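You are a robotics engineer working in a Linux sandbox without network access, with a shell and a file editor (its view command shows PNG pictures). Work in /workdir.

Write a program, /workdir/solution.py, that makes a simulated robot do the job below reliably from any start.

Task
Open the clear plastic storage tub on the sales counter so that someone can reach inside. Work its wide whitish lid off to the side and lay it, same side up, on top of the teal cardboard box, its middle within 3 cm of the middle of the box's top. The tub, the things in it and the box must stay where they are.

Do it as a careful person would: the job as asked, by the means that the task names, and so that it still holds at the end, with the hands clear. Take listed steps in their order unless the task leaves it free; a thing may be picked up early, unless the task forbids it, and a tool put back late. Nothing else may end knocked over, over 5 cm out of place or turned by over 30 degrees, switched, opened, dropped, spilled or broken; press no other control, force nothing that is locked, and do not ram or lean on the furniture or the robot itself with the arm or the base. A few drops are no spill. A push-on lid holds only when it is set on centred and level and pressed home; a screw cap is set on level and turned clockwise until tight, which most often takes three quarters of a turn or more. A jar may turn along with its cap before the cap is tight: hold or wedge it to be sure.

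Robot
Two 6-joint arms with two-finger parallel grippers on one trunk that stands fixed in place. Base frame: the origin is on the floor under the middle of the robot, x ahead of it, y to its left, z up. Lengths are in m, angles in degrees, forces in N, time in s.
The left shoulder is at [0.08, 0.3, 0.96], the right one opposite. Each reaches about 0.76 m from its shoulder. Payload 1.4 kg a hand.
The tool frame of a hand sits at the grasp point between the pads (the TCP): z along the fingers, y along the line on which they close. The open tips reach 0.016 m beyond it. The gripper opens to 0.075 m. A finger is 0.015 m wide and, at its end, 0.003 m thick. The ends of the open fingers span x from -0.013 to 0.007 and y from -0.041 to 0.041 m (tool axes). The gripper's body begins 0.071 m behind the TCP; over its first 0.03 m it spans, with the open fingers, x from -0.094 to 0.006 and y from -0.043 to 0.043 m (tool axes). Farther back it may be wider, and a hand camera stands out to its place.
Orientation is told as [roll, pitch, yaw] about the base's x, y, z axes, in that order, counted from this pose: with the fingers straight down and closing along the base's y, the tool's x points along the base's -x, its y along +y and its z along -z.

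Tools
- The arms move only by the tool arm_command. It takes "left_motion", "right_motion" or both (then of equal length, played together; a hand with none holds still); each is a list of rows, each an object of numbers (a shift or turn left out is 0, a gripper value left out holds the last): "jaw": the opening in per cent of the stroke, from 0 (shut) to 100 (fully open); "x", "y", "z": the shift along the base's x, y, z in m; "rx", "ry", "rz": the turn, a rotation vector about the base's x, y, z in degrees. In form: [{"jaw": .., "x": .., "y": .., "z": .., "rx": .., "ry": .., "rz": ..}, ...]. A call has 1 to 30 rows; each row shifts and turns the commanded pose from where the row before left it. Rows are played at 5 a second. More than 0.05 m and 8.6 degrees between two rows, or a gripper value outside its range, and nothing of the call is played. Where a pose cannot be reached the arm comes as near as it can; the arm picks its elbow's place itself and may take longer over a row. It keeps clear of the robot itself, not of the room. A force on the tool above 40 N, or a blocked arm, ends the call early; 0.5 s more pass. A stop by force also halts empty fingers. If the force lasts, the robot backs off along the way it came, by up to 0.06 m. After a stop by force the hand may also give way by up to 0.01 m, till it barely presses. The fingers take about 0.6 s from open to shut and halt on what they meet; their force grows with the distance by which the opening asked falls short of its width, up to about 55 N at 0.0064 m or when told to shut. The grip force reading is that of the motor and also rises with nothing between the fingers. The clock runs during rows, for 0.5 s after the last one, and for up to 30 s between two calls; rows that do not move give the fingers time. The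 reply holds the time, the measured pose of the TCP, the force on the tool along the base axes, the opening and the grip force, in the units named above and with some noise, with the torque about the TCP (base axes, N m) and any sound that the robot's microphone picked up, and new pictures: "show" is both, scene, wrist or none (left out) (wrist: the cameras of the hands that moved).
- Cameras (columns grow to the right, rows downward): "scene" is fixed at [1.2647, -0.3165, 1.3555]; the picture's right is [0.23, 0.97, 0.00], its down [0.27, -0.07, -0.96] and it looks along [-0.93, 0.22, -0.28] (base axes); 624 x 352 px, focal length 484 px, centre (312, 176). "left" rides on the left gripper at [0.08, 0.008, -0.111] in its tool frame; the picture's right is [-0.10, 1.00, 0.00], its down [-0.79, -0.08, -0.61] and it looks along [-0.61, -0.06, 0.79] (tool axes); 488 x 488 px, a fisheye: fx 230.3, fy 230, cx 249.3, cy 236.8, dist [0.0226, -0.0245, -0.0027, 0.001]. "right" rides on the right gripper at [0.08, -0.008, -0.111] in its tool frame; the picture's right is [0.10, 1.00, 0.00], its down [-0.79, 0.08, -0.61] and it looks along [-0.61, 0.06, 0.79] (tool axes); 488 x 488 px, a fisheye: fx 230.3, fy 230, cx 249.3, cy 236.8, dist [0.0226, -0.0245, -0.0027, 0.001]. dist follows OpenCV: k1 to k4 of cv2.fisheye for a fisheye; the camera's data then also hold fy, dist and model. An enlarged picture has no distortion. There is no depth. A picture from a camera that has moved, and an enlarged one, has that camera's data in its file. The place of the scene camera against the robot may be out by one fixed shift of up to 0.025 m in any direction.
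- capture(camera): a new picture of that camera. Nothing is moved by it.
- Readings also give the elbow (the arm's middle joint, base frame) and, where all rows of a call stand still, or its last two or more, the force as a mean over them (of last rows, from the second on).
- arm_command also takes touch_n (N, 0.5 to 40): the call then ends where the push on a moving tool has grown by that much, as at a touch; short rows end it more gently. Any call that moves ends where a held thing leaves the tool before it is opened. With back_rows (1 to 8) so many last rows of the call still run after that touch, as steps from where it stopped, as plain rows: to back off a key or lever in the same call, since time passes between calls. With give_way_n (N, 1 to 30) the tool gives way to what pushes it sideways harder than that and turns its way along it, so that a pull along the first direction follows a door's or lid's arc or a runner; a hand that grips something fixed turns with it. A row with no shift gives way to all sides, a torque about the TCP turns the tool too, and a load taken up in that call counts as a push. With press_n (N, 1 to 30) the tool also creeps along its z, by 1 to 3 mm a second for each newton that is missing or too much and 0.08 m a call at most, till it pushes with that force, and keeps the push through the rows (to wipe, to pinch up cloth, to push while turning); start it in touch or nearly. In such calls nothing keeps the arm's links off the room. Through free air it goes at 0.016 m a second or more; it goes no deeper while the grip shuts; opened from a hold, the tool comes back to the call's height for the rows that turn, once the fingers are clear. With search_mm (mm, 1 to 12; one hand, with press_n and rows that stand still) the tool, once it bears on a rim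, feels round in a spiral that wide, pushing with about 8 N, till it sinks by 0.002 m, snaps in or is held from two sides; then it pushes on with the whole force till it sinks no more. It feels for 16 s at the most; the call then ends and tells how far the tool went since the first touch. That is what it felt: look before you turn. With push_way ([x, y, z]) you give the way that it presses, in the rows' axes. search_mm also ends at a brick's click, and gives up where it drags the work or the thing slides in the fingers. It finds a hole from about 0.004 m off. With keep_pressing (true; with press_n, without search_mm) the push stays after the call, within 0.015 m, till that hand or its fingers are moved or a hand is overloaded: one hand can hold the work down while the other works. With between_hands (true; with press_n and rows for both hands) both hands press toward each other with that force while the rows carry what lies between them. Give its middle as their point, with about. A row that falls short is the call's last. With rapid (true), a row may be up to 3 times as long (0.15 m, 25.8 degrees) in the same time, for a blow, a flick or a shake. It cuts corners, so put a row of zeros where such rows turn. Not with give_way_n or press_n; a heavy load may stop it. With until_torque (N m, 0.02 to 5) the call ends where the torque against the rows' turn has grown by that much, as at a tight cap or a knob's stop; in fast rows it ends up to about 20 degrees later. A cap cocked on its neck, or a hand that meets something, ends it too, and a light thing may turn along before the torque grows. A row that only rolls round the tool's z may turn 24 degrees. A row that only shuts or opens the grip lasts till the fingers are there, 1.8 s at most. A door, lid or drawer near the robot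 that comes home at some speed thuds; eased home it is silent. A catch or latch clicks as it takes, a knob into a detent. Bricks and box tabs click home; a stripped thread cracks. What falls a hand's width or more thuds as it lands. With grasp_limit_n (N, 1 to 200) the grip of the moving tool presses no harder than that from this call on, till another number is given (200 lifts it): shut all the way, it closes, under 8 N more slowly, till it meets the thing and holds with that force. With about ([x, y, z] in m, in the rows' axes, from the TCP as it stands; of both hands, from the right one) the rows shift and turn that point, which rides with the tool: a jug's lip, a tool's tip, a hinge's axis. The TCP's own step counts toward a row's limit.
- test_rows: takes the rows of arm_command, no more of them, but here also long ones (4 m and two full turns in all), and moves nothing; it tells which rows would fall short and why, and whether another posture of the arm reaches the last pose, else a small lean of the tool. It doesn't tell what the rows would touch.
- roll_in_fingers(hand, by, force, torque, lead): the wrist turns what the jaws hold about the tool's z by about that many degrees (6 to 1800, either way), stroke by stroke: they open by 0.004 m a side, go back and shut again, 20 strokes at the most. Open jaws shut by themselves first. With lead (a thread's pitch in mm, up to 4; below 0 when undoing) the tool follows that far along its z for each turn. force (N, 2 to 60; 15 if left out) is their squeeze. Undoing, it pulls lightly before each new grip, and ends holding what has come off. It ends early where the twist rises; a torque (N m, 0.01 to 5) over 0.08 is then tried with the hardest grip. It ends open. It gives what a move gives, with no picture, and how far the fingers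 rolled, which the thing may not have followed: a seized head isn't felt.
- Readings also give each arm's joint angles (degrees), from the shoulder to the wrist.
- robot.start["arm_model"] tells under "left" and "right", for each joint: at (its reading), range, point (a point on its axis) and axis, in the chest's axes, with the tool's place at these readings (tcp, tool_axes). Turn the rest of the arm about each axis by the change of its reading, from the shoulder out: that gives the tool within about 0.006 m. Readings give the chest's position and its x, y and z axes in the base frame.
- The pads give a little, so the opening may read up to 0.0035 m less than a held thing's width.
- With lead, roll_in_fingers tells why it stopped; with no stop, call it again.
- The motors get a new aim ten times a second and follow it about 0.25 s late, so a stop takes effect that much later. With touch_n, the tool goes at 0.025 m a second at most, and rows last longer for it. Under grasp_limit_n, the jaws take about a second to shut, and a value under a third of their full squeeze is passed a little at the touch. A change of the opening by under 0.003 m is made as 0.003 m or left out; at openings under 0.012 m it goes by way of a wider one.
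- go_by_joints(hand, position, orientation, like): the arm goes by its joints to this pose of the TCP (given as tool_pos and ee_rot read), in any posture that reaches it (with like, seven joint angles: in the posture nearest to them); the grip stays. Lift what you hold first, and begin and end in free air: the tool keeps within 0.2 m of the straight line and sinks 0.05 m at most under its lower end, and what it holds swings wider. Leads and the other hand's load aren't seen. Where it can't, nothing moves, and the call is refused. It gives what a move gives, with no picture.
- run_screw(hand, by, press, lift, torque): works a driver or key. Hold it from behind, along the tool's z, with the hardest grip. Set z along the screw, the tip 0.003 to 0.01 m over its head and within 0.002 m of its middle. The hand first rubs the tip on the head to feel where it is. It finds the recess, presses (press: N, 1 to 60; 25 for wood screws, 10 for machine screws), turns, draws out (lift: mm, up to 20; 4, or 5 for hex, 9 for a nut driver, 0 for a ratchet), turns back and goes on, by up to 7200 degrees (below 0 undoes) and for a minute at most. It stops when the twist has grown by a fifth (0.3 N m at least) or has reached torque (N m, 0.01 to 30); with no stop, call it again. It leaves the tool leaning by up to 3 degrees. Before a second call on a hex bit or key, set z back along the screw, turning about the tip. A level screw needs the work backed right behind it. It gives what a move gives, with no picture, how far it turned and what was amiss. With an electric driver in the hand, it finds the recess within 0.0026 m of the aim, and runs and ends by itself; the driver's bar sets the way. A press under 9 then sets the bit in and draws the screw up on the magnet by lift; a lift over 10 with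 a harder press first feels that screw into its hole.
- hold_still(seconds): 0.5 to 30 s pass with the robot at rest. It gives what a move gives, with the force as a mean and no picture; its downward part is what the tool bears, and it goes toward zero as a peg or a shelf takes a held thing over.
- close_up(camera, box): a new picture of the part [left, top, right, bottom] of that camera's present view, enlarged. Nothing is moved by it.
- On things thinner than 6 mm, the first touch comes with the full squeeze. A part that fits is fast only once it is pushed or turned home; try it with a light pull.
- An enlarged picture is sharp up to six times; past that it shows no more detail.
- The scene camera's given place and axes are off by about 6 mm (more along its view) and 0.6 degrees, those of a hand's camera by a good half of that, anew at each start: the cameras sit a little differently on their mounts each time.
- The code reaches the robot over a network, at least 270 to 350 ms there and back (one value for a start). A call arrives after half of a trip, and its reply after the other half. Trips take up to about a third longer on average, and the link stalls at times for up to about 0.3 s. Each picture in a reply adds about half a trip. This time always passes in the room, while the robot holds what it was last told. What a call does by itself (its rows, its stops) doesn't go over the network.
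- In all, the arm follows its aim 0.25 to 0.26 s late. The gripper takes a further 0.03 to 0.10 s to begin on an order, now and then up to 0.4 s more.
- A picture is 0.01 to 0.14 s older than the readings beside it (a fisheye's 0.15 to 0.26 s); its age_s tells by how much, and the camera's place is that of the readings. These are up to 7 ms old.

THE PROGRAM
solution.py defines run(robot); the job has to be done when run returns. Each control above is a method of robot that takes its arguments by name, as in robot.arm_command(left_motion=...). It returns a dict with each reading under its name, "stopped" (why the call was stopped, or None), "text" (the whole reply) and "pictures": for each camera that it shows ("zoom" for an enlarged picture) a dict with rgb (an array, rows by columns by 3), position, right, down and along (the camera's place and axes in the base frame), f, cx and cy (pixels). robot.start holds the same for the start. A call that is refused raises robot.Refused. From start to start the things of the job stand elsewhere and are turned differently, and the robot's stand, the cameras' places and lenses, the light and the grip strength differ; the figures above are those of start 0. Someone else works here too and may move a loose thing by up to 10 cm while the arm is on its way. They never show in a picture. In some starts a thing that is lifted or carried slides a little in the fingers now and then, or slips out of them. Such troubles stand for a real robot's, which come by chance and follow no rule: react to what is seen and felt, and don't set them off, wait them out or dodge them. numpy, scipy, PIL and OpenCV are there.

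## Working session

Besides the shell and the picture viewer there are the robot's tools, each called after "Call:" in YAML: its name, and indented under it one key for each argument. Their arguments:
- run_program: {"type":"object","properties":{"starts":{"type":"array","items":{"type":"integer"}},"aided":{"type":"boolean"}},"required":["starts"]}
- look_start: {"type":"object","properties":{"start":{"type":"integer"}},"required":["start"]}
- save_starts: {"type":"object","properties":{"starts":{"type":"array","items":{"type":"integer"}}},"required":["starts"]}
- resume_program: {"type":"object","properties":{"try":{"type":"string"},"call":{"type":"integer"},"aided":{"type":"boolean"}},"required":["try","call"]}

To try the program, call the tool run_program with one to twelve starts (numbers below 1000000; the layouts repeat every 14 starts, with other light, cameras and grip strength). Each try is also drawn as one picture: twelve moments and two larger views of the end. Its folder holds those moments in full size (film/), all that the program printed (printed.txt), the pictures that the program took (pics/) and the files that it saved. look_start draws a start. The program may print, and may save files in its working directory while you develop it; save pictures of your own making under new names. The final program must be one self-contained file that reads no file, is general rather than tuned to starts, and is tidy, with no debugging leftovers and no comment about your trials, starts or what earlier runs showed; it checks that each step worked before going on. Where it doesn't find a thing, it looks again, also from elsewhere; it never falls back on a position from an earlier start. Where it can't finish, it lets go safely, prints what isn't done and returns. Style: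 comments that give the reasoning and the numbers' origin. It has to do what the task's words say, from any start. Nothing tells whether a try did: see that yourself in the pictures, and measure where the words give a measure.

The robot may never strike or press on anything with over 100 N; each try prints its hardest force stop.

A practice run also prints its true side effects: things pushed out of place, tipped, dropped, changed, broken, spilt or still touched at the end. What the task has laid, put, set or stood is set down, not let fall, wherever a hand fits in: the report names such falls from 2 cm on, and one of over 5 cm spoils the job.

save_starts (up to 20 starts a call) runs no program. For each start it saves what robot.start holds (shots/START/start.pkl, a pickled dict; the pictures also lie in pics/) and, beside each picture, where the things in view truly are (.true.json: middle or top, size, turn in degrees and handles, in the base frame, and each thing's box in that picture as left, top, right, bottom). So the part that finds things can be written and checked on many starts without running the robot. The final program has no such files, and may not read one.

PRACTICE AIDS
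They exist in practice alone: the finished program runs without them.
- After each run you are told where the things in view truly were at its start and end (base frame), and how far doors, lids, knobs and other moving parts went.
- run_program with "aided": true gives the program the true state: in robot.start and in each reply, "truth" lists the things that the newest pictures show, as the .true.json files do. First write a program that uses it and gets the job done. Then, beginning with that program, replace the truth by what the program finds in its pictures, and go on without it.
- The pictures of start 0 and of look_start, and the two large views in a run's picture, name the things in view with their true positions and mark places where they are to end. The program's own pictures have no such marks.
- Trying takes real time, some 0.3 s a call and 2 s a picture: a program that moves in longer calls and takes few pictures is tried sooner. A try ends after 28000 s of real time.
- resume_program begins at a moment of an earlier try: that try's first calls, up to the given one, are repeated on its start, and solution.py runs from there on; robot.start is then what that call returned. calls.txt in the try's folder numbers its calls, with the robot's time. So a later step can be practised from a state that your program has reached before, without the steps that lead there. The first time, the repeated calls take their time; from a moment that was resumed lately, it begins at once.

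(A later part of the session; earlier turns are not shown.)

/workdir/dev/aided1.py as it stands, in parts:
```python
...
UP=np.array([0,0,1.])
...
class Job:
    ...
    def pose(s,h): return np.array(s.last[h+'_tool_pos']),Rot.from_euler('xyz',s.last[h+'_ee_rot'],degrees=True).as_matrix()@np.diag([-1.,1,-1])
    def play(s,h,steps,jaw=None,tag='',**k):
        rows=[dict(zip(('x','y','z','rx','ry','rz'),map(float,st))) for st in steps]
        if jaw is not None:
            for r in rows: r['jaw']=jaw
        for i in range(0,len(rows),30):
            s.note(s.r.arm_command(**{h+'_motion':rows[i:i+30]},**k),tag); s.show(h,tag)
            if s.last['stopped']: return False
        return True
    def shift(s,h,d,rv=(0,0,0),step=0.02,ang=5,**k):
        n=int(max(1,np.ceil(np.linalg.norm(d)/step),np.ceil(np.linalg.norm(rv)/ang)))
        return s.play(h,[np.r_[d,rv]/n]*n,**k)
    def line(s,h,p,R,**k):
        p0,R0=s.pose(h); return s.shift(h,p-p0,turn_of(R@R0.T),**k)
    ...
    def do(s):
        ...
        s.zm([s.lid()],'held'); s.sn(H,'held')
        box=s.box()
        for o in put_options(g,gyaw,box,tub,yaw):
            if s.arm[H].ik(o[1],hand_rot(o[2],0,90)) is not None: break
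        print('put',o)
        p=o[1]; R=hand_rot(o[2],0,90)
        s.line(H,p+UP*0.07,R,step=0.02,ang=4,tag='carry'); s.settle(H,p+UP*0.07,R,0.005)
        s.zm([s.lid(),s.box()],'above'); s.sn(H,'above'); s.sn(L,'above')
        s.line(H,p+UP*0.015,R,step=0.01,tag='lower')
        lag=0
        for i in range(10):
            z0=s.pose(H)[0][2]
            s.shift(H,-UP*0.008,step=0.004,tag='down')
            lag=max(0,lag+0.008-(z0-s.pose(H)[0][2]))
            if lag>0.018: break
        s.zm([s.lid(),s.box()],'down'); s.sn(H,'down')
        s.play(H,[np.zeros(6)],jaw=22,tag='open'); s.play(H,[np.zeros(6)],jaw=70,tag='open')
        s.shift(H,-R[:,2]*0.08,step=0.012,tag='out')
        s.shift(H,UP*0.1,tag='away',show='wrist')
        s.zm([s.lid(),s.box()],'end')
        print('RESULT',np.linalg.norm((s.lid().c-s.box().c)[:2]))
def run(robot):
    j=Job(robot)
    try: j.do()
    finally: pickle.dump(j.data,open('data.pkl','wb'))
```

```bash
cd /workdir; for d in $(ls runs | tail -2); do cat runs/$d/printed.txt | cut -c1-230; done
```

```text
rise     t2.9 l [0.378, 0.2915, 1.1256] [12.6, -31.7, -31.3] F [1.0, 0.8, -1.4] gap 0.0 40.7 lid [0.55, 0.15, 1.035] -90.0 0 | box [0.584, -0.079, 0.975] 30.0 0 | tub [0.55, 0.15, 0.975] -90.0 0
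lhover   t5.7 l [0.4904, 0.1683, 1.1573] [39.7, -0.8, -107.9] F [-7.3, 5.1, -8.5] gap 0.0 40.6 lid [0.55, 0.15, 1.035] -90.0 0 | box [0.584, -0.079, 0.975] 30.0 0 | tub [0.55, 0.15, 0.975] -90.0 0
over     t8.0 l [0.5365, 0.1511, 1.1024] [40.7, 0.1, -107.6] F [1.1, -0.4, 2.6] gap 0.0 41.4 lid [0.55, 0.15, 1.035] -90.0 0 | box [0.584, -0.079, 0.975] 30.0 0 | tub [0.55, 0.15, 0.975] -90.0 0
near     t9.6 l [0.5406, 0.151, 1.0595] [39.6, 0.4, -107.1] F [5.6, -2.4, 4.2] gap 0.0 40.4 lid [0.551, 0.15, 1.035] -90.0 0 | box [0.584, -0.079, 0.975] 30.0 0 | tub [0.55, 0.15, 0.975] -90.0 0
press    t10.8 l [0.54, 0.151, 1.0587] [41.0, 0.3, -107.1] F [5.0, -2.2, 4.2] gap 0.0 40.3 lid [0.551, 0.15, 1.035] -90.0 0 | box [0.584, -0.079, 0.975] 30.0 0 | tub [0.55, 0.15, 0.975] -90.0 0
press    t12.0 l [0.5396, 0.1502, 1.0581] [42.5, 0.3, -107.1] F [5.5, -1.1, 4.9] gap 0.0 40.1 lid [0.552, 0.15, 1.035] -90.0 0 | box [0.584, -0.079, 0.975] 30.0 0 | tub [0.55, 0.15, 0.975] -90.0 0
press    t13.2 l [0.5392, 0.1503, 1.0576] [43.8, 0.2, -107.1] F [4.0, -1.2, 5.7] gap 0.0 40.8 lid [0.552, 0.15, 1.035] -90.0 0 | box [0.584, -0.079, 0.975] 30.0 0 | tub [0.55, 0.15, 0.975] -90.0 0
drag     t16.1 l [0.4883, 0.1506, 1.0577] [44.5, 0.6, -106.7] F [3.6, -1.4, 4.8] gap 0.0 40.8 lid [0.502, 0.151, 1.035] -90.0 0 | box [0.584, -0.079, 0.975] 30.0 0 | tub [0.55, 0.15, 0.975] -90.0 0
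drag2    t17.6 l [0.4841, 0.1503, 1.0575] [44.6, 0.5, -106.6] F [5.5, -2.0, 5.3] gap 0.0 40.7 lid [0.498, 0.151, 1.035] -90.0 0 | box [0.584, -0.079, 0.975] 30.0 0 | tub [0.55, 0.15, 0.975] -90.0 0
ease     t19.2 l [0.4859, 0.1531, 1.0674] [40.1, 0.5, -106.8] F [-4.4, 2.4, -3.5] gap 0.0 40.1 lid [0.495, 0.151, 1.035] -90.0 0 | box [0.584, -0.079, 0.975] 30.0 0 | tub [0.55, 0.15, 0.975] -90.0 0
up       t20.6 l [0.4861, 0.1525, 1.1169] [40.0, 0.5, -106.8] F [-6.1, 3.4, -6.2] gap 0.0 40.8 lid [0.495, 0.151, 1.035] -90.0 0 | box [0.584, -0.079, 0.975] 30.0 0 | tub [0.55, 0.15, 0.975] -90.0 0
park     t23.0 l [0.4026, 0.36, 1.2514] [59.8, -8.4, -85.0] F [2.3, -1.4, 3.9] gap 0.0 40.7 lid [0.495, 0.151, 1.035] -90.0 0 | box [0.584, -0.079, 0.975] 30.0 0 | tub [0.55, 0.15, 0.975] -90.0 0
plan (np.float64(0.2939500247521927), array([-0.0809, -0.062 ,  0.    ]), 30, array([0.4141, 0.089 , 1.035 ]), 30.0, (np.float64(0.015500000000000042), np.float64(0.09434441684452725), np.float64(0.028858638045370862)), (np.float6
rise     t26.9 r [0.2988, -0.4006, 1.1359] [15.5, -36.0, -35.2] F [0.3, -3.2, 2.1] gap 0.0529 0.1 lid [0.495, 0.151, 1.035] -90.0 0 | box [0.584, -0.079, 0.975] 30.0 0 | tub [0.55, 0.15, 0.975] -90.0 0
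rhover   t31.0 r [0.3541, 0.053, 1.162] [90.6, -0.4, -61.0] F [-2.0, -2.5, -0.7] gap 0.0529 0.1 lid [0.495, 0.151, 1.035] -90.0 0 | box [0.584, -0.079, 0.975] 30.0 0 | tub [0.55, 0.15, 0.975] -90.0 0
plan (np.float64(0.2939500247521927), array([-0.0809, -0.062 ,  0.    ]), 30, array([0.4141, 0.089 , 1.035 ]), 30.0, (np.float64(0.015500000000000042), np.float64(0.09434441684452725), np.float64(0.028858638045370862)), (np.float6
rlow     t33.3 r [0.3535, 0.0547, 1.0985] [90.3, 0.0, -60.2] F [-0.5, 0.4, 3.4] gap 0.0529 0.1 lid [0.495, 0.151, 1.035] -90.0 0 | box [0.584, -0.079, 0.975] 30.0 0 | tub [0.55, 0.15, 0.975] -90.0 0
front    t35.1 r [0.354, 0.0559, 1.0357] [89.8, -0.2, -60.3] F [0.8, 1.1, 1.7] gap 0.0529 0.0 lid [0.495, 0.151, 1.035] -90.0 0 | box [0.584, -0.079, 0.975] 30.0 0 | tub [0.55, 0.15, 0.975] -90.0 0
in       t37.1 r [0.4123, 0.0873, 1.0351] [89.9, 0.1, -60.1] F [-3.4, -2.9, 1.8] gap 0.0529 0.0 lid [0.495, 0.151, 1.035] -90.0 0 | box [0.584, -0.079, 0.975] 30.0 0 | tub [0.55, 0.15, 0.975] -90.0 0
shut     t38.8 r [0.4126, 0.0874, 1.0356] [90.0, 0.3, -59.8] F [-3.0, -3.1, 1.1] gap 0.0229 0.1 lid [0.495, 0.151, 1.035] -90.0 0 | box [0.584, -0.079, 0.975] 30.0 0 | tub [0.55, 0.15, 0.975] -90.0 0
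shut     t40.2 r [0.4127, 0.0874, 1.0349] [89.8, 0.3, -59.8] F [-1.6, -1.2, 0.6] gap 0.0104 54.8 lid [0.496, 0.151, 1.038] -90.0 1 | box [0.584, -0.079, 0.975] 30.0 0 | tub [0.55, 0.15, 0.975] -90.0 0
lift     t42.8 r [0.4143, 0.0889, 1.0986] [87.1, -0.6, -59.7] F [-0.6, 0.8, -4.1] gap 0.0104 55.0 lid [0.498, 0.153, 1.095] -90.0 3 | box [0.584, -0.079, 0.975] 30.0 0 | tub [0.55, 0.15, 0.975] -90.0 0
settle   t44.0 r [0.4158, 0.0879, 1.1111] [89.9, 0.2, -60.1] F [0.6, 0.1, 1.4] gap 0.0104 54.9 lid [0.499, 0.153, 1.113] -90.0 1 | box [0.584, -0.079, 0.975] 30.0 0 | tub [0.55, 0.15, 0.975] -90.0 0
put (np.float64(0.16694444444444442), array([ 0.5031, -0.141 ,  1.0355]), np.float64(30.0), array([ 0.584 , -0.079 ,  1.0355]), (np.float64(0.030023702053557387), np.float64(0.15572149046203965), np.float64(0.016)))
carry    t48.4 r [0.4991, -0.1405, 1.1085] [90.2, 1.5, -60.2] F [-5.5, 0.8, -0.1] gap 0.0104 55.1 lid [0.584, -0.078, 1.115] -91.0 2 | box [0.584, -0.079, 0.975] 30.0 0 | tub [0.55, 0.15, 0.975] -90.0 0
settle   t49.4 r [0.5036, -0.1408, 1.1078] [90.4, 0.3, -59.7] F [-4.6, 0.4, -1.8] gap 0.0104 55.0 lid [0.588, -0.077, 1.115] -91.0 2 | box [0.584, -0.079, 0.975] 30.0 0 | tub [0.55, 0.15, 0.975] -90.0 0
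lower    t52.8 r [0.5049, -0.1408, 1.0575] [90.9, -0.6, -59.7] F [0.7, -0.1, -1.0] gap 0.0104 54.5 lid [0.589, -0.078, 1.065] -91.0 1 | box [0.584, -0.079, 0.975] 30.0 0 | tub [0.55, 0.15, 0.975] -90.0 0
down     t54.0 r [0.5047, -0.1407, 1.0494] [90.8, -0.5, -59.7] F [1.1, 1.0, 1.7] gap 0.0104 55.0 lid [0.589, -0.078, 1.057] -91.0 1 | box [0.584, -0.079, 0.975] 30.0 0 | tub [0.55, 0.15, 0.975] -90.0 0
down     t55.3 r [0.5051, -0.1405, 1.0412] [90.8, -0.5, -59.7] F [0.0, 1.3, 2.4] gap 0.0104 54.9 lid [0.589, -0.078, 1.05] -91.0 1 | box [0.584, -0.079, 0.975] 30.0 0 | tub [0.55, 0.15, 0.975] -90.0 0
down     t56.5 r [0.5053, -0.1409, 1.0336] [90.8, -0.5, -59.8] F [-0.7, 0.3, 2.1] gap 0.0104 55.2 lid [0.59, -0.078, 1.042] -91.0 1 | box [0.584, -0.079, 0.975] 30.0 0 | tub [0.55, 0.15, 0.975] -90.0 0
down     t57.7 r [0.5052, -0.1407, 1.0284] [91.3, -0.7, -59.8] F [-0.1, 0.2, 1.6] gap 0.0104 55.1 lid [0.589, -0.078, 1.038] -91.0 2 | box [0.584, -0.079, 0.975] 30.0 0 | tub [0.55, 0.15, 0.975] -90.0 0
down     t58.9 r [0.5058, -0.1406, 1.0273] [92.6, -1.2, -59.8] F [-0.2, -0.1, 2.2] gap 0.0104 55.3 lid [0.59, -0.078, 1.039] -91.0 3 | box [0.584, -0.079, 0.975] 30.0 0 | tub [0.55, 0.15, 0.975] -90.0 0
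down     t60.1 r [0.5056, -0.1404, 1.0259] [93.7, -1.2, -59.8] F [0.5, 0.6, 3.3] gap 0.0104 55.0 lid [0.59, -0.078, 1.04] -91.0 4 | box [0.584, -0.079, 0.975] 30.0 0 | tub [0.55, 0.15, 0.975] -90.0 0
down     t61.4 r [0.5058, -0.1394, 1.0241] [94.9, -1.1, -59.7] F [-2.5, -0.7, 4.5] gap 0.0104 55.4 lid [0.589, -0.078, 1.041] -91.0 6 | box [0.584, -0.079, 0.975] 30.0 0 | tub [0.55, 0.15, 0.975] -90.0 0
open     t63.5 r [0.5052, -0.1411, 1.0211] [94.5, -1.5, -60.0] F [-0.9, 0.1, 2.6] gap 0.0163 0.9 lid [0.589, -0.078, 1.042] -91.0 6 | box [0.584, -0.079, 0.975] 30.0 0 | tub [0.55, 0.15, 0.975] -90.0 0
open     t64.8 r [0.5054, -0.1407, 1.0167] [93.8, -1.5, -60.0] F [-0.4, 1.0, 1.7] gap 0.0525 0.0 lid [0.59, -0.077, 1.035] -91.0 0 | box [0.584, -0.079, 0.975] 30.0 0 | tub [0.55, 0.15, 0.975] -90.0 0
out      t67.0 r [0.437, -0.1802, 1.0019] [91.3, -0.7, -60.1] F [3.2, 1.4, -2.5] gap 0.0525 0.1 lid [0.572, -0.093, 1.035] -93.0 0 | box [0.584, -0.079, 0.975] 30.0 0 | tub [0.55, 0.15, 0.975] -90.0 0
away     t68.8 r [0.4349, -0.1805, 1.1003] [91.5, -0.8, -60.0] F [-0.1, 0.8, -3.9] gap 0.0525 0.1 lid [0.572, -0.093, 1.035] -93.0 0 | box [0.584, -0.079, 0.975] 30.0 0 | tub [0.55, 0.15, 0.975] -90.0 0
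RESULT 0.01843908891458578
rise     t3.0 l [0.379, 0.2927, 1.123] [12.9, -31.2, -30.9] F [-1.4, 0.2, -2.9] gap 0.0 39.3 lid [0.6, 0.15, 1.035] -90.0 0 | box [0.517, -0.097, 0.975] 114.0 0 | tub [0.6, 0.15, 0.975] -90.0 0
lhover   t5.9 l [0.5433, 0.163, 1.1649] [40.7, -1.2, -106.6] F [-8.2, 3.9, -7.8] gap 0.0 39.7 lid [0.6, 0.15, 1.035] -90.0 0 | box [0.517, -0.097, 0.975] 114.0 0 | tub [0.6, 0.15, 0.975] -90.0 0
over     t8.5 l [0.5831, 0.1526, 1.0969] [39.5, -0.1, -105.8] F [-3.1, 0.8, -0.8] gap 0.0 38.9 lid [0.6, 0.15, 1.035] -90.0 0 | box [0.517, -0.097, 0.975] 114.0 0 | tub [0.6, 0.15, 0.975] -90.0 0
near     t10.2 l [0.588, 0.1525, 1.0617] [39.9, 0.4, -105.6] F [5.5, -2.9, 3.8] gap 0.0 39.7 lid [0.601, 0.15, 1.035] -90.0 0 | box [0.517, -0.097, 0.975] 114.0 0 | tub [0.6, 0.15, 0.975] -90.0 0
press    t11.4 l [0.5875, 0.151, 1.0613] [41.2, 0.3, -105.6] F [6.6, -2.7, 6.5] gap 0.0 39.1 lid [0.601, 0.15, 1.035] -90.0 0 | box [0.517, -0.097, 0.975] 114.0 0 | tub [0.6, 0.15, 0.975] -90.0 0
press    t12.7 l [0.5873, 0.1514, 1.0606] [42.5, 0.3, -105.6] F [4.9, -2.0, 6.0] gap 0.0 39.0 lid [0.601, 0.15, 1.035] -90.0 0 | box [0.517, -0.097, 0.975] 114.0 0 | tub [0.6, 0.15, 0.975] -90.0 0
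press    t14.0 l [0.5871, 0.1509, 1.0601] [44.0, 0.4, -105.4] F [4.4, -2.1, 5.9] gap 0.0 39.3 lid [0.602, 0.15, 1.035] -90.0 0 | box [0.517, -0.097, 0.975] 114.0 0 | tub [0.6, 0.15, 0.975] -90.0 0
drag     t16.8 l [0.5372, 0.1524, 1.0596] [44.9, 0.7, -105.4] F [4.7, -1.6, 4.6] gap 0.0 39.7 lid [0.553, 0.152, 1.035] -90.0 0 | box [0.517, -0.097, 0.975] 114.0 0 | tub [0.6, 0.15, 0.975] -90.0 0
drag2    t18.6 l [0.5315, 0.1522, 1.0597] [45.2, 0.8, -105.2] F [8.0, -2.3, 5.4] gap 0.0 39.5 lid [0.548, 0.152, 1.035] -90.0 0 | box [0.517, -0.097, 0.975] 114.0 0 | tub [0.6, 0.15, 0.975] -90.0 0
ease     t20.3 l [0.5336, 0.1529, 1.0699] [40.5, 0.8, -105.6] F [-4.2, 1.9, -2.8] gap 0.0 39.7 lid [0.545, 0.153, 1.035] -90.0 0 | box [0.517, -0.097, 0.975] 114.0 0 | tub [0.6, 0.15, 0.975] -90.0 0
up       t21.8 l [0.5341, 0.1533, 1.1199] [40.4, 0.7, -105.5] F [-7.5, 3.3, -6.9] gap 0.0 38.9 lid [0.545, 0.153, 1.035] -90.0 0 | box [0.517, -0.097, 0.975] 114.0 0 | tub [0.6, 0.15, 0.975] -90.0 0
park     t24.3 l [0.4018, 0.3611, 1.2502] [59.2, -8.6, -84.8] F [1.6, -1.0, 2.8] gap 0.0 39.9 lid [0.545, 0.153, 1.035] -90.0 0 | box [0.517, -0.097, 0.975] 114.0 0 | tub [0.6, 0.15, 0.975] -90.0 0
plan (np.float64(1.9838170634497307), array([-0.083,  0.054,  0.   ]), 0, array([0.462, 0.207, 1.035]), 0.0, (np.float64(0.021999999999999936), np.float64(0.18809336313249703), np.float64(0.05100000000000003)), (np.float64(0.78319
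rise     t29.3 r [0.2986, -0.4007, 1.1363] [15.4, -36.1, -35.0] F [2.3, -1.1, 3.2] gap 0.053 0.0 lid [0.545, 0.153, 1.035] -90.0 0 | box [0.517, -0.097, 0.975] 114.0 0 | tub [0.6, 0.15, 0.975] -90.0 0
rhover   t35.1 r [0.3933, 0.2051, 1.1569] [90.4, -0.4, -90.9] F [-2.2, -9.4, -1.2] gap 0.053 0.0 lid [0.545, 0.153, 1.035] -90.0 0 | box [0.517, -0.097, 0.975] 114.0 0 | tub [0.6, 0.15, 0.975] -90.0 0
plan (np.float64(1.9838170634497307), array([-0.083,  0.054,  0.   ]), 0, array([0.462, 0.207, 1.035]), 0.0, (np.float64(0.021999999999999936), np.float64(0.18809336313249703), np.float64(0.05100000000000003)), (np.float64(0.78319
rlow     t38.1 r [0.3919, 0.2082, 1.1055] [90.4, 1.0, -90.4] F [1.8, 5.9, 2.5] gap 0.053 0.1 lid [0.545, 0.153, 1.035] -90.0 0 | box [0.517, -0.097, 0.975] 114.0 0 | tub [0.6, 0.15, 0.975] -90.0 0
front    t40.0 r [0.3909, 0.2077, 1.0374] [89.9, 0.3, -89.8] F [-0.2, 0.1, 2.0] gap 0.053 0.0 lid [0.545, 0.153, 1.035] -90.0 0 | box [0.517, -0.097, 0.975] 114.0 0 | tub [0.6, 0.15, 0.975] -90.0 0
in       t42.0 r [0.4599, 0.2052, 1.0343] [90.0, -0.4, -90.1] F [-5.8, -10.0, 0.6] gap 0.053 0.0 lid [0.545, 0.153, 1.035] -90.0 0 | box [0.517, -0.097, 0.975] 114.0 0 | tub [0.6, 0.15, 0.975] -90.0 0
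shut     t43.9 r [0.4604, 0.2062, 1.0351] [90.1, -0.3, -90.1] F [-3.0, -4.6, 0.7] gap 0.023 0.2 lid [0.545, 0.153, 1.035] -90.0 0 | box [0.517, -0.097, 0.975] 114.0 0 | tub [0.6, 0.15, 0.975] -90.0 0
shut     t45.4 r [0.4606, 0.2062, 1.0361] [90.2, 0.1, -90.1] F [-2.4, -4.3, 1.2] gap 0.0103 53.9 lid [0.545, 0.153, 1.038] -90.0 2 | box [0.517, -0.097, 0.975] 114.0 0 | tub [0.6, 0.15, 0.975] -90.0 0
lift     t48.1 r [0.4637, 0.21, 1.0935] [88.8, -2.8, -90.1] F [0.2, 0.1, -2.3] gap 0.0103 53.7 lid [0.547, 0.159, 1.094] -90.0 4 | box [0.517, -0.097, 0.975] 114.0 0 | tub [0.6, 0.15, 0.975] -90.0 0
settle   t49.4 r [0.4632, 0.2088, 1.1075] [89.8, -0.4, -90.0] F [0.7, 0.4, -3.1] gap 0.0103 53.5 lid [0.547, 0.158, 1.108] -90.0 2 | box [0.517, -0.097, 0.975] 114.0 0 | tub [0.6, 0.15, 0.975] -90.0 0
put (np.float64(0.7831920634497305), array([ 0.4388, -0.0239,  1.0355]), np.float64(-10.0), array([ 0.5112, -0.0915,  1.0355]), (np.float64(0.02260066146725629), np.float64(0.07848514933089758), np.float64(0.02453058829200363)))
carry    t53.7 r [0.4384, -0.0253, 1.1173] [90.4, 0.3, -99.7] F [2.8, 4.0, -0.7] gap 0.0103 54.3 lid [0.513, -0.091, 1.122] -99.0 2 | box [0.517, -0.097, 0.975] 114.0 0 | tub [0.6, 0.15, 0.975] -90.0 0
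settle   t55.0 r [0.437, -0.0262, 1.1131] [90.7, 1.7, -100.0] F [-2.2, -3.6, 2.2] gap 0.0103 53.6 lid [0.512, -0.094, 1.118] -99.0 2 | box [0.517, -0.097, 0.975] 114.0 0 | tub [0.6, 0.15, 0.975] -90.0 0
settle   t56.1 r [0.4383, -0.0245, 1.1039] [89.8, -0.1, -100.0] F [-1.4, -1.9, 0.1] gap 0.0103 54.2 lid [0.513, -0.092, 1.109] -99.0 2 | box [0.517, -0.097, 0.975] 114.0 0 | tub [0.6, 0.15, 0.975] -90.0 0
lower    t59.7 r [0.4397, -0.0229, 1.0514] [89.9, 0.0, -100.1] F [-0.2, 0.4, 4.1] gap 0.0103 54.2 lid [0.514, -0.09, 1.057] -99.0 1 | box [0.517, -0.097, 0.975] 114.0 0 | tub [0.6, 0.15, 0.975] -90.0 0
down     t61.1 r [0.4397, -0.0229, 1.0431] [89.9, 0.0, -100.1] F [0.4, 0.0, 1.3] gap 0.0103 54.1 lid [0.514, -0.09, 1.048] -99.0 1 | box [0.517, -0.097, 0.975] 114.0 0 | tub [0.6, 0.15, 0.975] -90.0 0
down     t62.4 r [0.4394, -0.0232, 1.0357] [89.9, 0.0, -100.1] F [-0.3, 0.3, 1.1] gap 0.0103 54.0 lid [0.514, -0.09, 1.041] -99.0 1 | box [0.517, -0.097, 0.975] 114.0 0 | tub [0.6, 0.15, 0.975] -90.0 0
down     t63.6 r [0.4401, -0.0222, 1.0323] [90.3, 0.8, -100.1] F [-0.9, -0.6, 3.7] gap 0.0103 54.1 lid [0.515, -0.09, 1.037] -99.0 1 | box [0.517, -0.097, 0.975] 114.0 0 | tub [0.6, 0.15, 0.975] -90.0 0
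down     t64.8 r [0.4396, -0.0221, 1.0337] [91.3, 2.6, -100.0] F [1.1, 0.2, 4.0] gap 0.0103 53.6 lid [0.514, -0.09, 1.039] -99.0 3 | box [0.517, -0.097, 0.975] 114.0 0 | tub [0.6, 0.15, 0.975] -90.0 0
down     t66.1 r [0.4401, -0.0223, 1.0341] [92.2, 3.3, -100.0] F [-0.7, 1.0, 6.3] gap 0.0103 54.0 lid [0.514, -0.09, 1.041] -99.0 4 | box [0.517, -0.097, 0.975] 114.0 0 | tub [0.6, 0.15, 0.975] -90.0 0
open     t68.4 r [0.4405, -0.0213, 1.0256] [91.7, 2.4, -100.0] F [0.5, 1.8, 2.9] gap 0.0164 0.7 lid [0.515, -0.089, 1.042] -99.0 8 | box [0.517, -0.097, 0.975] 114.0 0 | tub [0.6, 0.15, 0.975] -90.0 0
open     t69.8 r [0.4399, -0.0221, 1.0238] [91.5, 2.1, -99.9] F [-0.4, 0.1, 2.7] gap 0.0524 0.1 lid [0.515, -0.09, 1.035] -99.0 0 | box [0.517, -0.097, 0.975] 114.0 0 | tub [0.6, 0.15, 0.975] -90.0 0
out      t72.1 r [0.3627, -0.008, 1.009] [90.3, 0.2, -99.9] F [1.2, 1.6, -0.1] gap 0.0524 0.0 lid [0.472, -0.075, 1.035] -94.0 0 | box [0.517, -0.097, 0.975] 114.0 0 | tub [0.6, 0.15, 0.975] -90.0 0
away     t73.9 r [0.3619, -0.01, 1.1059] [90.3, 0.2, -99.9] F [3.2, 3.0, -2.6] gap 0.0524 0.1 lid [0.472, -0.075, 1.035] -94.0 0 | box [0.517, -0.097, 0.975] 114.0 0 | tub [0.6, 0.15, 0.975] -90.0 0
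RESULT 0.05008991914547281
```

```bash
cd /workdir/dev; python3 - <<'E'
s=open('aided1.py').read()
s=s.replace("""            s.shift(H,-UP*0.008,step=0.004,tag='down')
            lag=max(0,lag+0.008-(z0-s.pose(H)[0][2]))
            if lag>0.018: break
""","""            s.shift(H,-UP*0.006,step=0.003,tag='down')
            lag=max(0,lag+0.005-(z0-s.pose(H)[0][2]))
            if lag>0.005: break
""")
s=s.replace("""s.play(H,[np.zeros(6)],jaw=22,tag='open'); s.play(H,[np.zeros(6)],jaw=70,tag='open')
""","""pr,Rr=s.pose(H)
        s.play(H,[np.zeros(6)],jaw=22,tag='open'); s.play(H,[np.zeros(6)],jaw=95,tag='open')
        s.line(H,pr+UP*0.006,R,tag='centre')
""")
s=s.replace("s.line(H,p+UP*0.015,R,step=0.01,tag='lower')","s.line(H,p+UP*0.012,R,step=0.01,tag='lower')")
s=s.replace("def run(robot):","""LOG=[]
def print(*a): LOG.append(' '.join(map(str,a)))
def run(robot):""")
s=s.replace("finally: pickle.dump(j.data,open('data.pkl','wb'))","""finally:
        pickle.dump(j.data,open('data.pkl','wb')); open('log.txt','w').write('\\n'.join(LOG)+'\\n')
        import builtins; builtins.print([l[:150] for l in LOG if '!!' in l],LOG[-1])""")
open('aided1.py','w').write(s)
E
cp aided1.py ../solution.py; ls ../runs/007_start0
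```

```text
calls.txt
data.pkl
film
film.png
pics
printed.txt
solution.py
```

Call:
run_program:
  starts: [1,2,3,4,5,6,8,9,10,11,12,13]
  aided: true

```text
start 1: the program ran to its end; ended at 73 s after 50 calls; force stops 0; side effects: none; picture: runs/008_start1/film.png
truly, at the start (base frame, m): storage tub lid middle [0.55, 0.15, 1.035], turned -90.0 degrees; quiz game box middle [0.571, -0.126, 0.975], turned -142.0 degrees; calculator middle [0.355, 0.41, 0.93], turned -85.0 degrees; clear storage tub middle [0.55, 0.15, 0.975], turned -90.0 degrees; bandana middle [0.481, -0.691, 0.92], its own corners [[0.336, -0.544, 0.921], [0.333, -0.825, 0.921], [0.617, -0.833, 0.921], [0.62, -0.551, 0.921]], 100% lying open; till cash drawer middle [0.345, 0.7, 0.956], slid to 0.0 (shut 0.0, open 0.3)
truly, at the end (base frame, m): storage tub lid middle [0.573, -0.126, 1.035], turned -91.0 degrees; quiz game box middle [0.571, -0.126, 0.975], turned -142.0 degrees; calculator middle [0.355, 0.41, 0.93], turned -85.0 degrees; wooden block middle [0.533, 0.188, 0.979], turned -92.0 degrees; wooden block middle [0.531, 0.157, 0.979], turned -92.0 degrees; desk sign middle [0.592, 0.167, 0.988], turned -95.0 degrees; note block middle [0.55, 0.085, 0.949], turned -90.0 degrees; card stack middle [0.55, 0.17, 0.945], turned -90.0 degrees; clear storage tub middle [0.55, 0.15, 0.975], turned -90.0 degrees; printed mug middle [0.818, -0.171, 0.967], turned 88.0 degrees; printed mug middle [0.817, -0.276, 0.967], turned 71.0 degrees
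truly, parts that move: till cash drawer slides from 0 (shut) to 300 (open) mm: 0 at the start, 0 to 0 on the way, 0 at the end; till cash key slides from 0 (shut) to 2 (open) mm: -0 at the start, -0 to -0 on the way, -0 at the end; till void key slides from 0 (shut) to 2 (open) mm: -0 at the start, -0 to -0 on the way, -0 at the end
[] RESULT 0.0020000000000000018

start 2: the program crashed; ended at 27 s after 19 calls; force stops 0; side effects: none; picture: runs/008_start2/film.png
truly, at the start (base frame, m): storage tub lid middle [0.6, 0.15, 1.035], turned -90.0 degrees; quiz game box middle [0.626, -0.285, 0.975], turned 99.0 degrees; calculator middle [0.527, 0.41, 0.93], turned -85.0 degrees; till void key middle [0.416, 0.581, 1.096], slid to -0.0 (shut 0.0, open 0.002); clear storage tub middle [0.6, 0.15, 0.975], turned -90.0 degrees; bandana middle [0.531, -0.691, 0.92], its own corners [[0.386, -0.544, 0.921], [0.383, -0.825, 0.921], [0.667, -0.833, 0.921], [0.67, -0.551, 0.921]], 100% lying open; till cash drawer middle [0.395, 0.7, 0.956], slid to 0.0 (shut 0.0, open 0.3)
truly, at the end (base frame, m): storage tub lid middle [0.566, 0.148, 1.035], turned -92.0 degrees; quiz game box middle [0.626, -0.285, 0.975], turned 99.0 degrees; till void key middle [0.416, 0.581, 1.096], slid to -0.0 (shut 0.0, open 0.002); calculator middle [0.527, 0.41, 0.93], turned -85.0 degrees; bandana middle [0.531, -0.691, 0.92], its own corners [[0.386, -0.544, 0.921], [0.383, -0.825, 0.921], [0.667, -0.833, 0.921], [0.67, -0.551, 0.921]], 100% lying open; desk sign middle [0.642, 0.167, 0.988], turned -95.0 degrees; card stack middle [0.6, 0.17, 0.945], turned -90.0 degrees; clear storage tub middle [0.6, 0.15, 0.975], turned -90.0 degrees
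truly, parts that move: till void key slides from 0 (shut) to 2 (open) mm: -0 at the start, -0 to -0 on the way, -0 at the end; till cash drawer slides from 0 (shut) to 300 (open) mm: 0 at the start, 0 to 0 on the way, 0 at the end
[] park     t25.9 l [0.4036, 0.3602, 1.25] [59.5, -8.4, -84.9] F [3.1, -0.7, 2.6] gap 0.0 37.8 lid [0.566, 0.148, 1.035] -92.0 0 | box [0.626, -0.285, 0.975] 99.0 0 | tub [0.6, 0.15, 0.975] -90.0 0
Traceback (most recent call last):
  File "solution.py", line 212, in run
    try: j.do()
         ~~~~^^
  File "solution.py", line 170, in do
    pl=plan(s.arm[H],lid,box,tub); print('plan',pl)
  File "solution.py", line 87, in plan
    return min(allp,key=lambda o:o[0])
ValueError: min() iterable argument is empty

start 3: the program ran to its end; ended at 70 s after 47 calls; force stops 0; side effects: none; picture: runs/008_start3/film.png
truly, at the start (base frame, m): storage tub lid middle [0.55, 0.15, 1.035], turned -90.0 degrees; quiz game box middle [0.556, -0.137, 0.975], turned 93.0 degrees; calculator middle [0.49, 0.41, 0.93], turned -85.0 degrees; till void key middle [0.366, 0.581, 1.096], slid to -0.0 (shut 0.0, open 0.002); clear storage tub middle [0.55, 0.15, 0.975], turned -90.0 degrees; bandana middle [0.481, -0.691, 0.92], its own corners [[0.336, -0.544, 0.921], [0.333, -0.825, 0.921], [0.617, -0.833, 0.921], [0.62, -0.551, 0.921]], 100% lying open; till cash drawer middle [0.345, 0.7, 0.956], slid to 0.0 (shut 0.0, open 0.3)
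truly, at the end (base frame, m): storage tub lid middle [0.563, -0.138, 1.035], turned -76.0 degrees; quiz game box middle [0.556, -0.137, 0.975], turned 93.0 degrees; calculator middle [0.49, 0.41, 0.93], turned -85.0 degrees; wooden block middle [0.533, 0.188, 0.979], turned -92.0 degrees; wooden block middle [0.532, 0.157, 0.979], turned -92.0 degrees; desk sign middle [0.592, 0.167, 0.988], turned -95.0 degrees; card stack middle [0.55, 0.17, 0.945], turned -90.0 degrees; clear storage tub middle [0.55, 0.15, 0.975], turned -90.0 degrees; printed mug middle [0.817, -0.276, 0.967], turned 71.0 degrees; printed mug middle [0.818, -0.365, 0.967], turned 104.0 degrees; printed mug middle [0.818, -0.171, 0.967], turned 88.0 degrees; note block middle [0.55, 0.085, 0.949], turned -90.0 degrees; keyring middle [0.716, -0.588, 0.926], turned -73.0 degrees
truly, parts that move: till void key slides from 0 (shut) to 2 (open) mm: -0 at the start, -0 to -0 on the way, -0 at the end; till cash drawer slides from 0 (shut) to 300 (open) mm: 0 at the start, 0 to 0 on the way, 0 at the end
[] RESULT 0.007071067811865372

start 4: the program ran to its end; ended at 69 s after 46 calls; force stops 0; side effects: none; picture: runs/008_start4/film.png
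truly, at the start (base frame, m): storage tub lid middle [0.6, 0.15, 1.035], turned -90.0 degrees; quiz game box middle [0.597, -0.272, 0.975], turned -139.0 degrees; calculator middle [0.5, 0.38, 0.93], turned -85.0 degrees; clear storage tub middle [0.6, 0.15, 0.975], turned -90.0 degrees; bandana middle [0.531, -0.691, 0.92], its own corners [[0.386, -0.544, 0.921], [0.383, -0.825, 0.921], [0.667, -0.833, 0.921], [0.67, -0.551, 0.921]], 100% lying open; till cash drawer middle [0.395, 0.7, 0.956], slid to 0.0 (shut 0.0, open 0.3)
truly, at the end (base frame, m): storage tub lid middle [0.597, -0.272, 1.035], turned -94.0 degrees; quiz game box middle [0.597, -0.272, 0.975], turned -139.0 degrees; calculator middle [0.5, 0.38, 0.93], turned -85.0 degrees; wooden block middle [0.583, 0.188, 0.979], turned -92.0 degrees; wooden block middle [0.582, 0.157, 0.979], turned -92.0 degrees; desk sign middle [0.642, 0.167, 0.988], turned -95.0 degrees; card stack middle [0.6, 0.17, 0.945], turned -90.0 degrees; clear storage tub middle [0.6, 0.15, 0.975], turned -90.0 degrees; bandana middle [0.531, -0.691, 0.92], its own corners [[0.386, -0.544, 0.921], [0.383, -0.825, 0.921], [0.667, -0.833, 0.921], [0.67, -0.551, 0.921]], 100% lying open; note block middle [0.6, 0.085, 0.949], turned -90.0 degrees; printed mug middle [0.868, -0.365, 0.967], turned 104.0 degrees
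truly, parts that move: till cash drawer slides from 0 (shut) to 300 (open) mm: 0 at the start, 0 to 0 on the way, 0 at the end
[] RESULT 0.0

start 5: the program crashed; ended at 28 s after 20 calls; force stops 0; side effects: none; picture: runs/008_start5/film.png
truly, at the start (base frame, m): storage tub lid middle [0.6, 0.2, 1.035], turned -90.0 degrees; quiz game box middle [0.603, -0.039, 0.975], turned -165.0 degrees; calculator middle [0.539, 0.46, 0.93], turned -85.0 degrees; clear storage tub middle [0.6, 0.2, 0.975], turned -90.0 degrees; bandana middle [0.531, -0.641, 0.92], its own corners [[0.386, -0.494, 0.921], [0.383, -0.775, 0.921], [0.667, -0.783, 0.921], [0.67, -0.501, 0.921]], 100% lying open
truly, at the end (base frame, m): storage tub lid middle [0.575, 0.198, 1.035], turned -92.0 degrees; quiz game box middle [0.603, -0.039, 0.975], turned -165.0 degrees; bandana middle [0.531, -0.641, 0.92], its own corners [[0.386, -0.494, 0.921], [0.383, -0.775, 0.921], [0.667, -0.783, 0.921], [0.67, -0.501, 0.921]], 100% lying open; calculator middle [0.539, 0.46, 0.93], turned -85.0 degrees; desk sign middle [0.642, 0.217, 0.988], turned -95.0 degrees; clear storage tub middle [0.6, 0.2, 0.975], turned -90.0 degrees
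[] park     t27.1 l [0.4045, 0.3581, 1.2454] [59.0, -8.7, -84.9] F [0.0, -2.8, -3.9] gap 0.0 41.2 lid [0.575, 0.198, 1.035] -92.0 0 | box [0.603, -0.039, 0.975] -165.0 0 | tub [0.6, 0.2, 0.975] -90.0 0
Traceback (most recent call last):
  File "solution.py", line 212, in run
    try: j.do()
         ~~~~^^
  File "solution.py", line 170, in do
    pl=plan(s.arm[H],lid,box,tub); print('plan',pl)
  File "solution.py", line 87, in plan
    return min(allp,key=lambda o:o[0])
ValueError: min() iterable argument is empty

start 6: the program ran to its end; ended at 74 s after 50 calls; force stops 0; side effects: none; picture: runs/008_start6/film.png
truly, at the start (base frame, m): storage tub lid middle [0.55, 0.25, 1.035], turned -90.0 degrees; quiz game box middle [0.609, -0.239, 0.975], turned 34.0 degrees; calculator middle [0.45, 0.439, 0.93], turned -85.0 degrees; clear storage tub middle [0.55, 0.25, 0.975], turned -90.0 degrees; bandana middle [0.481, -0.591, 0.92], its own corners [[0.336, -0.444, 0.921], [0.333, -0.725, 0.921], [0.617, -0.733, 0.921], [0.62, -0.451, 0.921]], 100% lying open
truly, at the end (base frame, m): storage tub lid middle [0.616, -0.242, 1.035], turned -98.0 degrees; quiz game box middle [0.609, -0.239, 0.975], turned 34.0 degrees; wooden block middle [0.533, 0.288, 0.979], turned -92.0 degrees; wooden block middle [0.532, 0.257, 0.979], turned -92.0 degrees; calculator middle [0.45, 0.439, 0.93], turned -85.0 degrees; desk sign middle [0.592, 0.267, 0.988], turned -95.0 degrees; bandana middle [0.481, -0.591, 0.92], its own corners [[0.336, -0.444, 0.921], [0.333, -0.725, 0.921], [0.617, -0.733, 0.921], [0.62, -0.451, 0.921]], 100% lying open; clear storage tub middle [0.55, 0.25, 0.975], turned -90.0 degrees; card stack middle [0.55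, 0.27, 0.945], turned -90.0 degrees; note block middle [0.55, 0.185, 0.949], turned -90.0 degrees; printed mug middle [0.818, -0.367, 0.967], turned 99.0 degrees; printed mug middle [0.818, -0.265, 0.967], turned 104.0 degrees; printed mug middle [0.817, -0.176, 0.967], turned 71.0 degrees
[] RESULT 0.007615773105863915

start 8: the program ran to its end; ended at 75 s after 50 calls; force stops 0; side effects: none; picture: runs/008_start8/film.png
truly, at the start (base frame, m): storage tub lid middle [0.55, 0.15, 1.035], turned -90.0 degrees; quiz game box middle [0.567, -0.215, 0.975], turned -56.0 degrees; calculator middle [0.385, 0.41, 0.93], turned -85.0 degrees; clear storage tub middle [0.55, 0.15, 0.975], turned -90.0 degrees; bandana middle [0.481, -0.691, 0.92], its own corners [[0.336, -0.544, 0.921], [0.333, -0.825, 0.921], [0.617, -0.833, 0.921], [0.62, -0.551, 0.921]], 100% lying open; till cash drawer middle [0.345, 0.7, 0.956], slid to 0.0 (shut 0.0, open 0.3)
truly, at the end (base frame, m): storage tub lid middle [0.559, -0.215, 1.035], turned -97.0 degrees; quiz game box middle [0.567, -0.215, 0.975], turned -56.0 degrees; calculator middle [0.385, 0.41, 0.93], turned -85.0 degrees; wooden block middle [0.533, 0.188, 0.979], turned -92.0 degrees; wooden block middle [0.532, 0.157, 0.979], turned -92.0 degrees; desk sign middle [0.592, 0.167, 0.988], turned -95.0 degrees; card stack middle [0.55, 0.17, 0.945], turned -90.0 degrees; clear storage tub middle [0.55, 0.15, 0.975], turned -90.0 degrees; note block middle [0.55, 0.085, 0.949], turned -90.0 degrees; bandana middle [0.481, -0.691, 0.92], its own corners [[0.336, -0.544, 0.921], [0.333, -0.825, 0.921], [0.617, -0.833, 0.921], [0.62, -0.551, 0.921]], 100% lying open
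truly, parts that move: till cash drawer slides from 0 (shut) to 300 (open) mm: 0 at the start, 0 to 0 on the way, 0 at the end
[] RESULT 0.007999999999999896

start 9: the program ran to its end; ended at 68 s after 47 calls; force stops 0; side effects: none; picture: runs/008_start9/film.png
truly, at the start (base frame, m): storage tub lid middle [0.55, 0.15, 1.035], turned -90.0 degrees; quiz game box middle [0.537, -0.113, 0.975], turned 43.0 degrees; calculator middle [0.45, 0.366, 0.93], turned -85.0 degrees; clear storage tub middle [0.55, 0.15, 0.975], turned -90.0 degrees; bandana middle [0.481, -0.691, 0.92], its own corners [[0.336, -0.544, 0.921], [0.333, -0.825, 0.921], [0.617, -0.833, 0.921], [0.62, -0.551, 0.921]], 100% lying open; till cash drawer middle [0.345, 0.7, 0.956], slid to 0.0 (shut 0.0, open 0.3)
truly, at the end (base frame, m): storage tub lid middle [0.544, -0.11, 1.035], turned -92.0 degrees; quiz game box middle [0.537, -0.113, 0.975], turned 43.0 degrees; calculator middle [0.45, 0.366, 0.93], turned -85.0 degrees; wooden block middle [0.533, 0.188, 0.979], turned -92.0 degrees; wooden block middle [0.532, 0.157, 0.979], turned -92.0 degrees; desk sign middle [0.592, 0.167, 0.988], turned -95.0 degrees; note block middle [0.55, 0.085, 0.949], turned -90.0 degrees; card stack middle [0.55, 0.17, 0.945], turned -90.0 degrees; clear storage tub middle [0.55, 0.15, 0.975], turned -90.0 degrees
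truly, parts that move: till cash drawer slides from 0 (shut) to 300 (open) mm: 0 at the start, 0 to 0 on the way, 0 at the end
[] RESULT 0.007615773105863915

start 10: the program ran to its end; ended at 70 s after 50 calls; force stops 0; side effects: none; picture: runs/008_start10/film.png
truly, at the start (base frame, m): storage tub lid middle [0.55, 0.15, 1.035], turned -90.0 degrees; quiz game box middle [0.569, -0.18, 0.975], turned 51.0 degrees; calculator middle [0.377, 0.41, 0.93], turned -85.0 degrees; clear storage tub middle [0.55, 0.15, 0.975], turned -90.0 degrees; bandana middle [0.481, -0.691, 0.92], its own corners [[0.336, -0.544, 0.921], [0.333, -0.825, 0.921], [0.617, -0.833, 0.921], [0.62, -0.551, 0.921]], 100% lying open; till cash drawer middle [0.345, 0.7, 0.956], slid to 0.0 (shut 0.0, open 0.3)
truly, at the end (base frame, m): storage tub lid middle [0.571, -0.179, 1.035], turned -88.0 degrees; quiz game box middle [0.569, -0.18, 0.975], turned 51.0 degrees; calculator middle [0.377, 0.41, 0.93], turned -85.0 degrees; wooden block middle [0.533, 0.188, 0.979], turned -92.0 degrees; wooden block middle [0.532, 0.157, 0.979], turned -92.0 degrees; desk sign middle [0.592, 0.167, 0.988], turned -95.0 degrees; card stack middle [0.55, 0.17, 0.945], turned -90.0 degrees; clear storage tub middle [0.55, 0.15, 0.975], turned -90.0 degrees; note block middle [0.55, 0.085, 0.949], turned -90.0 degrees; printed mug middle [0.817, -0.276, 0.967], turned 71.0 degrees; printed mug middle [0.818, -0.365, 0.967], turned 104.0 degrees; printed mug middle [0.818, -0.171, 0.967], turned 88.0 degrees
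truly, parts that move: till cash drawer slides from 0 (shut) to 300 (open) mm: 0 at the start, 0 to 0 on the way, 0 at the end; till void key slides from 0 (shut) to 2 (open) mm: -0 at the start, -0 to -0 on the way, -0 at the end; till cash key slides from 0 (shut) to 2 (open) mm: -0 at the start, -0 to -0 on the way, -0 at the end
[] RESULT 0.0022360679774997916

start 11: the program ran to its end; ended at 71 s after 49 calls; force stops 0; side effects: none; picture: runs/008_start11/film.png
truly, at the start (base frame, m): storage tub lid middle [0.55, 0.15, 1.035], turned -90.0 degrees; quiz game box middle [0.445, -0.103, 0.975], turned -93.0 degrees; calculator middle [0.39, 0.41, 0.93], turned -85.0 degrees; clear storage tub middle [0.55, 0.15, 0.975], turned -90.0 degrees; bandana middle [0.481, -0.691, 0.92], its own corners [[0.336, -0.544, 0.921], [0.333, -0.825, 0.921], [0.617, -0.833, 0.921], [0.62, -0.551, 0.921]], 100% lying open; till cash drawer middle [0.345, 0.7, 0.956], slid to 0.0 (shut 0.0, open 0.3)
truly, at the end (base frame, m): storage tub lid middle [0.446, -0.105, 1.035], turned -70.0 degrees; quiz game box middle [0.445, -0.103, 0.975], turned -93.0 degrees; calculator middle [0.39, 0.41, 0.93], turned -85.0 degrees; wooden block middle [0.533, 0.188, 0.979], turned -92.0 degrees; wooden block middle [0.532, 0.157, 0.979], turned -92.0 degrees; desk sign middle [0.592, 0.167, 0.988], turned -95.0 degrees; card stack middle [0.55, 0.17, 0.945], turned -90.0 degrees; clear storage tub middle [0.55, 0.15, 0.975], turned -90.0 degrees; note block middle [0.55, 0.085, 0.949], turned -90.0 degrees
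truly, parts that move: till cash drawer slides from 0 (shut) to 300 (open) mm: 0 at the start, 0 to 0 on the way, 0 at the end
[] RESULT 0.0022360679774997916

start 12: the program ran to its end; ended at 74 s after 51 calls; force stops 0; side effects: none; picture: runs/008_start12/film.png
truly, at the start (base frame, m): storage tub lid middle [0.55, 0.2, 1.035], turned -90.0 degrees; quiz game box middle [0.587, -0.07, 0.975], turned 161.0 degrees; calculator middle [0.372, 0.46, 0.93], turned -85.0 degrees; clear storage tub middle [0.55, 0.2, 0.975], turned -90.0 degrees; bandana middle [0.481, -0.641, 0.92], its own corners [[0.336, -0.494, 0.921], [0.333, -0.775, 0.921], [0.617, -0.783, 0.921], [0.62, -0.501, 0.921]], 100% lying open
truly, at the end (base frame, m): storage tub lid middle [0.584, -0.076, 1.035], turned -125.0 degrees; quiz game box middle [0.587, -0.07, 0.975], turned 161.0 degrees; wooden block middle [0.533, 0.238, 0.979], turned -92.0 degrees; calculator middle [0.372, 0.46, 0.93], turned -85.0 degrees; wooden block middle [0.532, 0.207, 0.979], turned -92.0 degrees; note block middle [0.55, 0.135, 0.949], turned -90.0 degrees; desk sign middle [0.592, 0.217, 0.988], turned -95.0 degrees; card stack middle [0.55, 0.22, 0.945], turned -90.0 degrees; clear storage tub middle [0.55, 0.2, 0.975], turned -90.0 degrees
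[] RESULT 0.006708203932499363

start 13: the program ran to its end; ended at 70 s after 48 calls; force stops 0; side effects: none; picture: runs/008_start13/film.png
truly, at the start (base frame, m): storage tub lid middle [0.55, 0.2, 1.035], turned -90.0 degrees; quiz game box middle [0.608, -0.109, 0.975], turned 83.0 degrees; calculator middle [0.386, 0.46, 0.93], turned -85.0 degrees; clear storage tub middle [0.55, 0.2, 0.975], turned -90.0 degrees; bandana middle [0.481, -0.641, 0.92], its own corners [[0.336, -0.494, 0.921], [0.333, -0.775, 0.921], [0.617, -0.783, 0.921], [0.62, -0.501, 0.921]], 100% lying open
truly, at the end (base frame, m): storage tub lid middle [0.614, -0.108, 1.035], turned -84.0 degrees; quiz game box middle [0.608, -0.109, 0.975], turned 82.0 degrees; wooden block middle [0.533, 0.238, 0.979], turned -92.0 degrees; calculator middle [0.386, 0.46, 0.93], turned -85.0 degrees; wooden block middle [0.532, 0.207, 0.979], turned -92.0 degrees; desk sign middle [0.592, 0.217, 0.988], turned -95.0 degrees; clear storage tub middle [0.55, 0.2, 0.975], turned -90.0 degrees; card stack middle [0.55, 0.22, 0.945], turned -90.0 degrees; printed mug middle [0.817, -0.226, 0.967], turned 71.0 degrees; printed mug middle [0.818, -0.315, 0.967], turned 104.0 degrees; printed mug middle [0.818, -0.121, 0.967], turned 88.0 degrees; note block middle [0.55, 0.135, 0.949], turned -90.0 degrees; printed mug middle [0.818, -0.417, 0.967], turned 99.0 degrees; keyring middle [0.716, -0.538, 0.926], turned -73.0 degrees
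[] RESULT 0.006082762530298225
```

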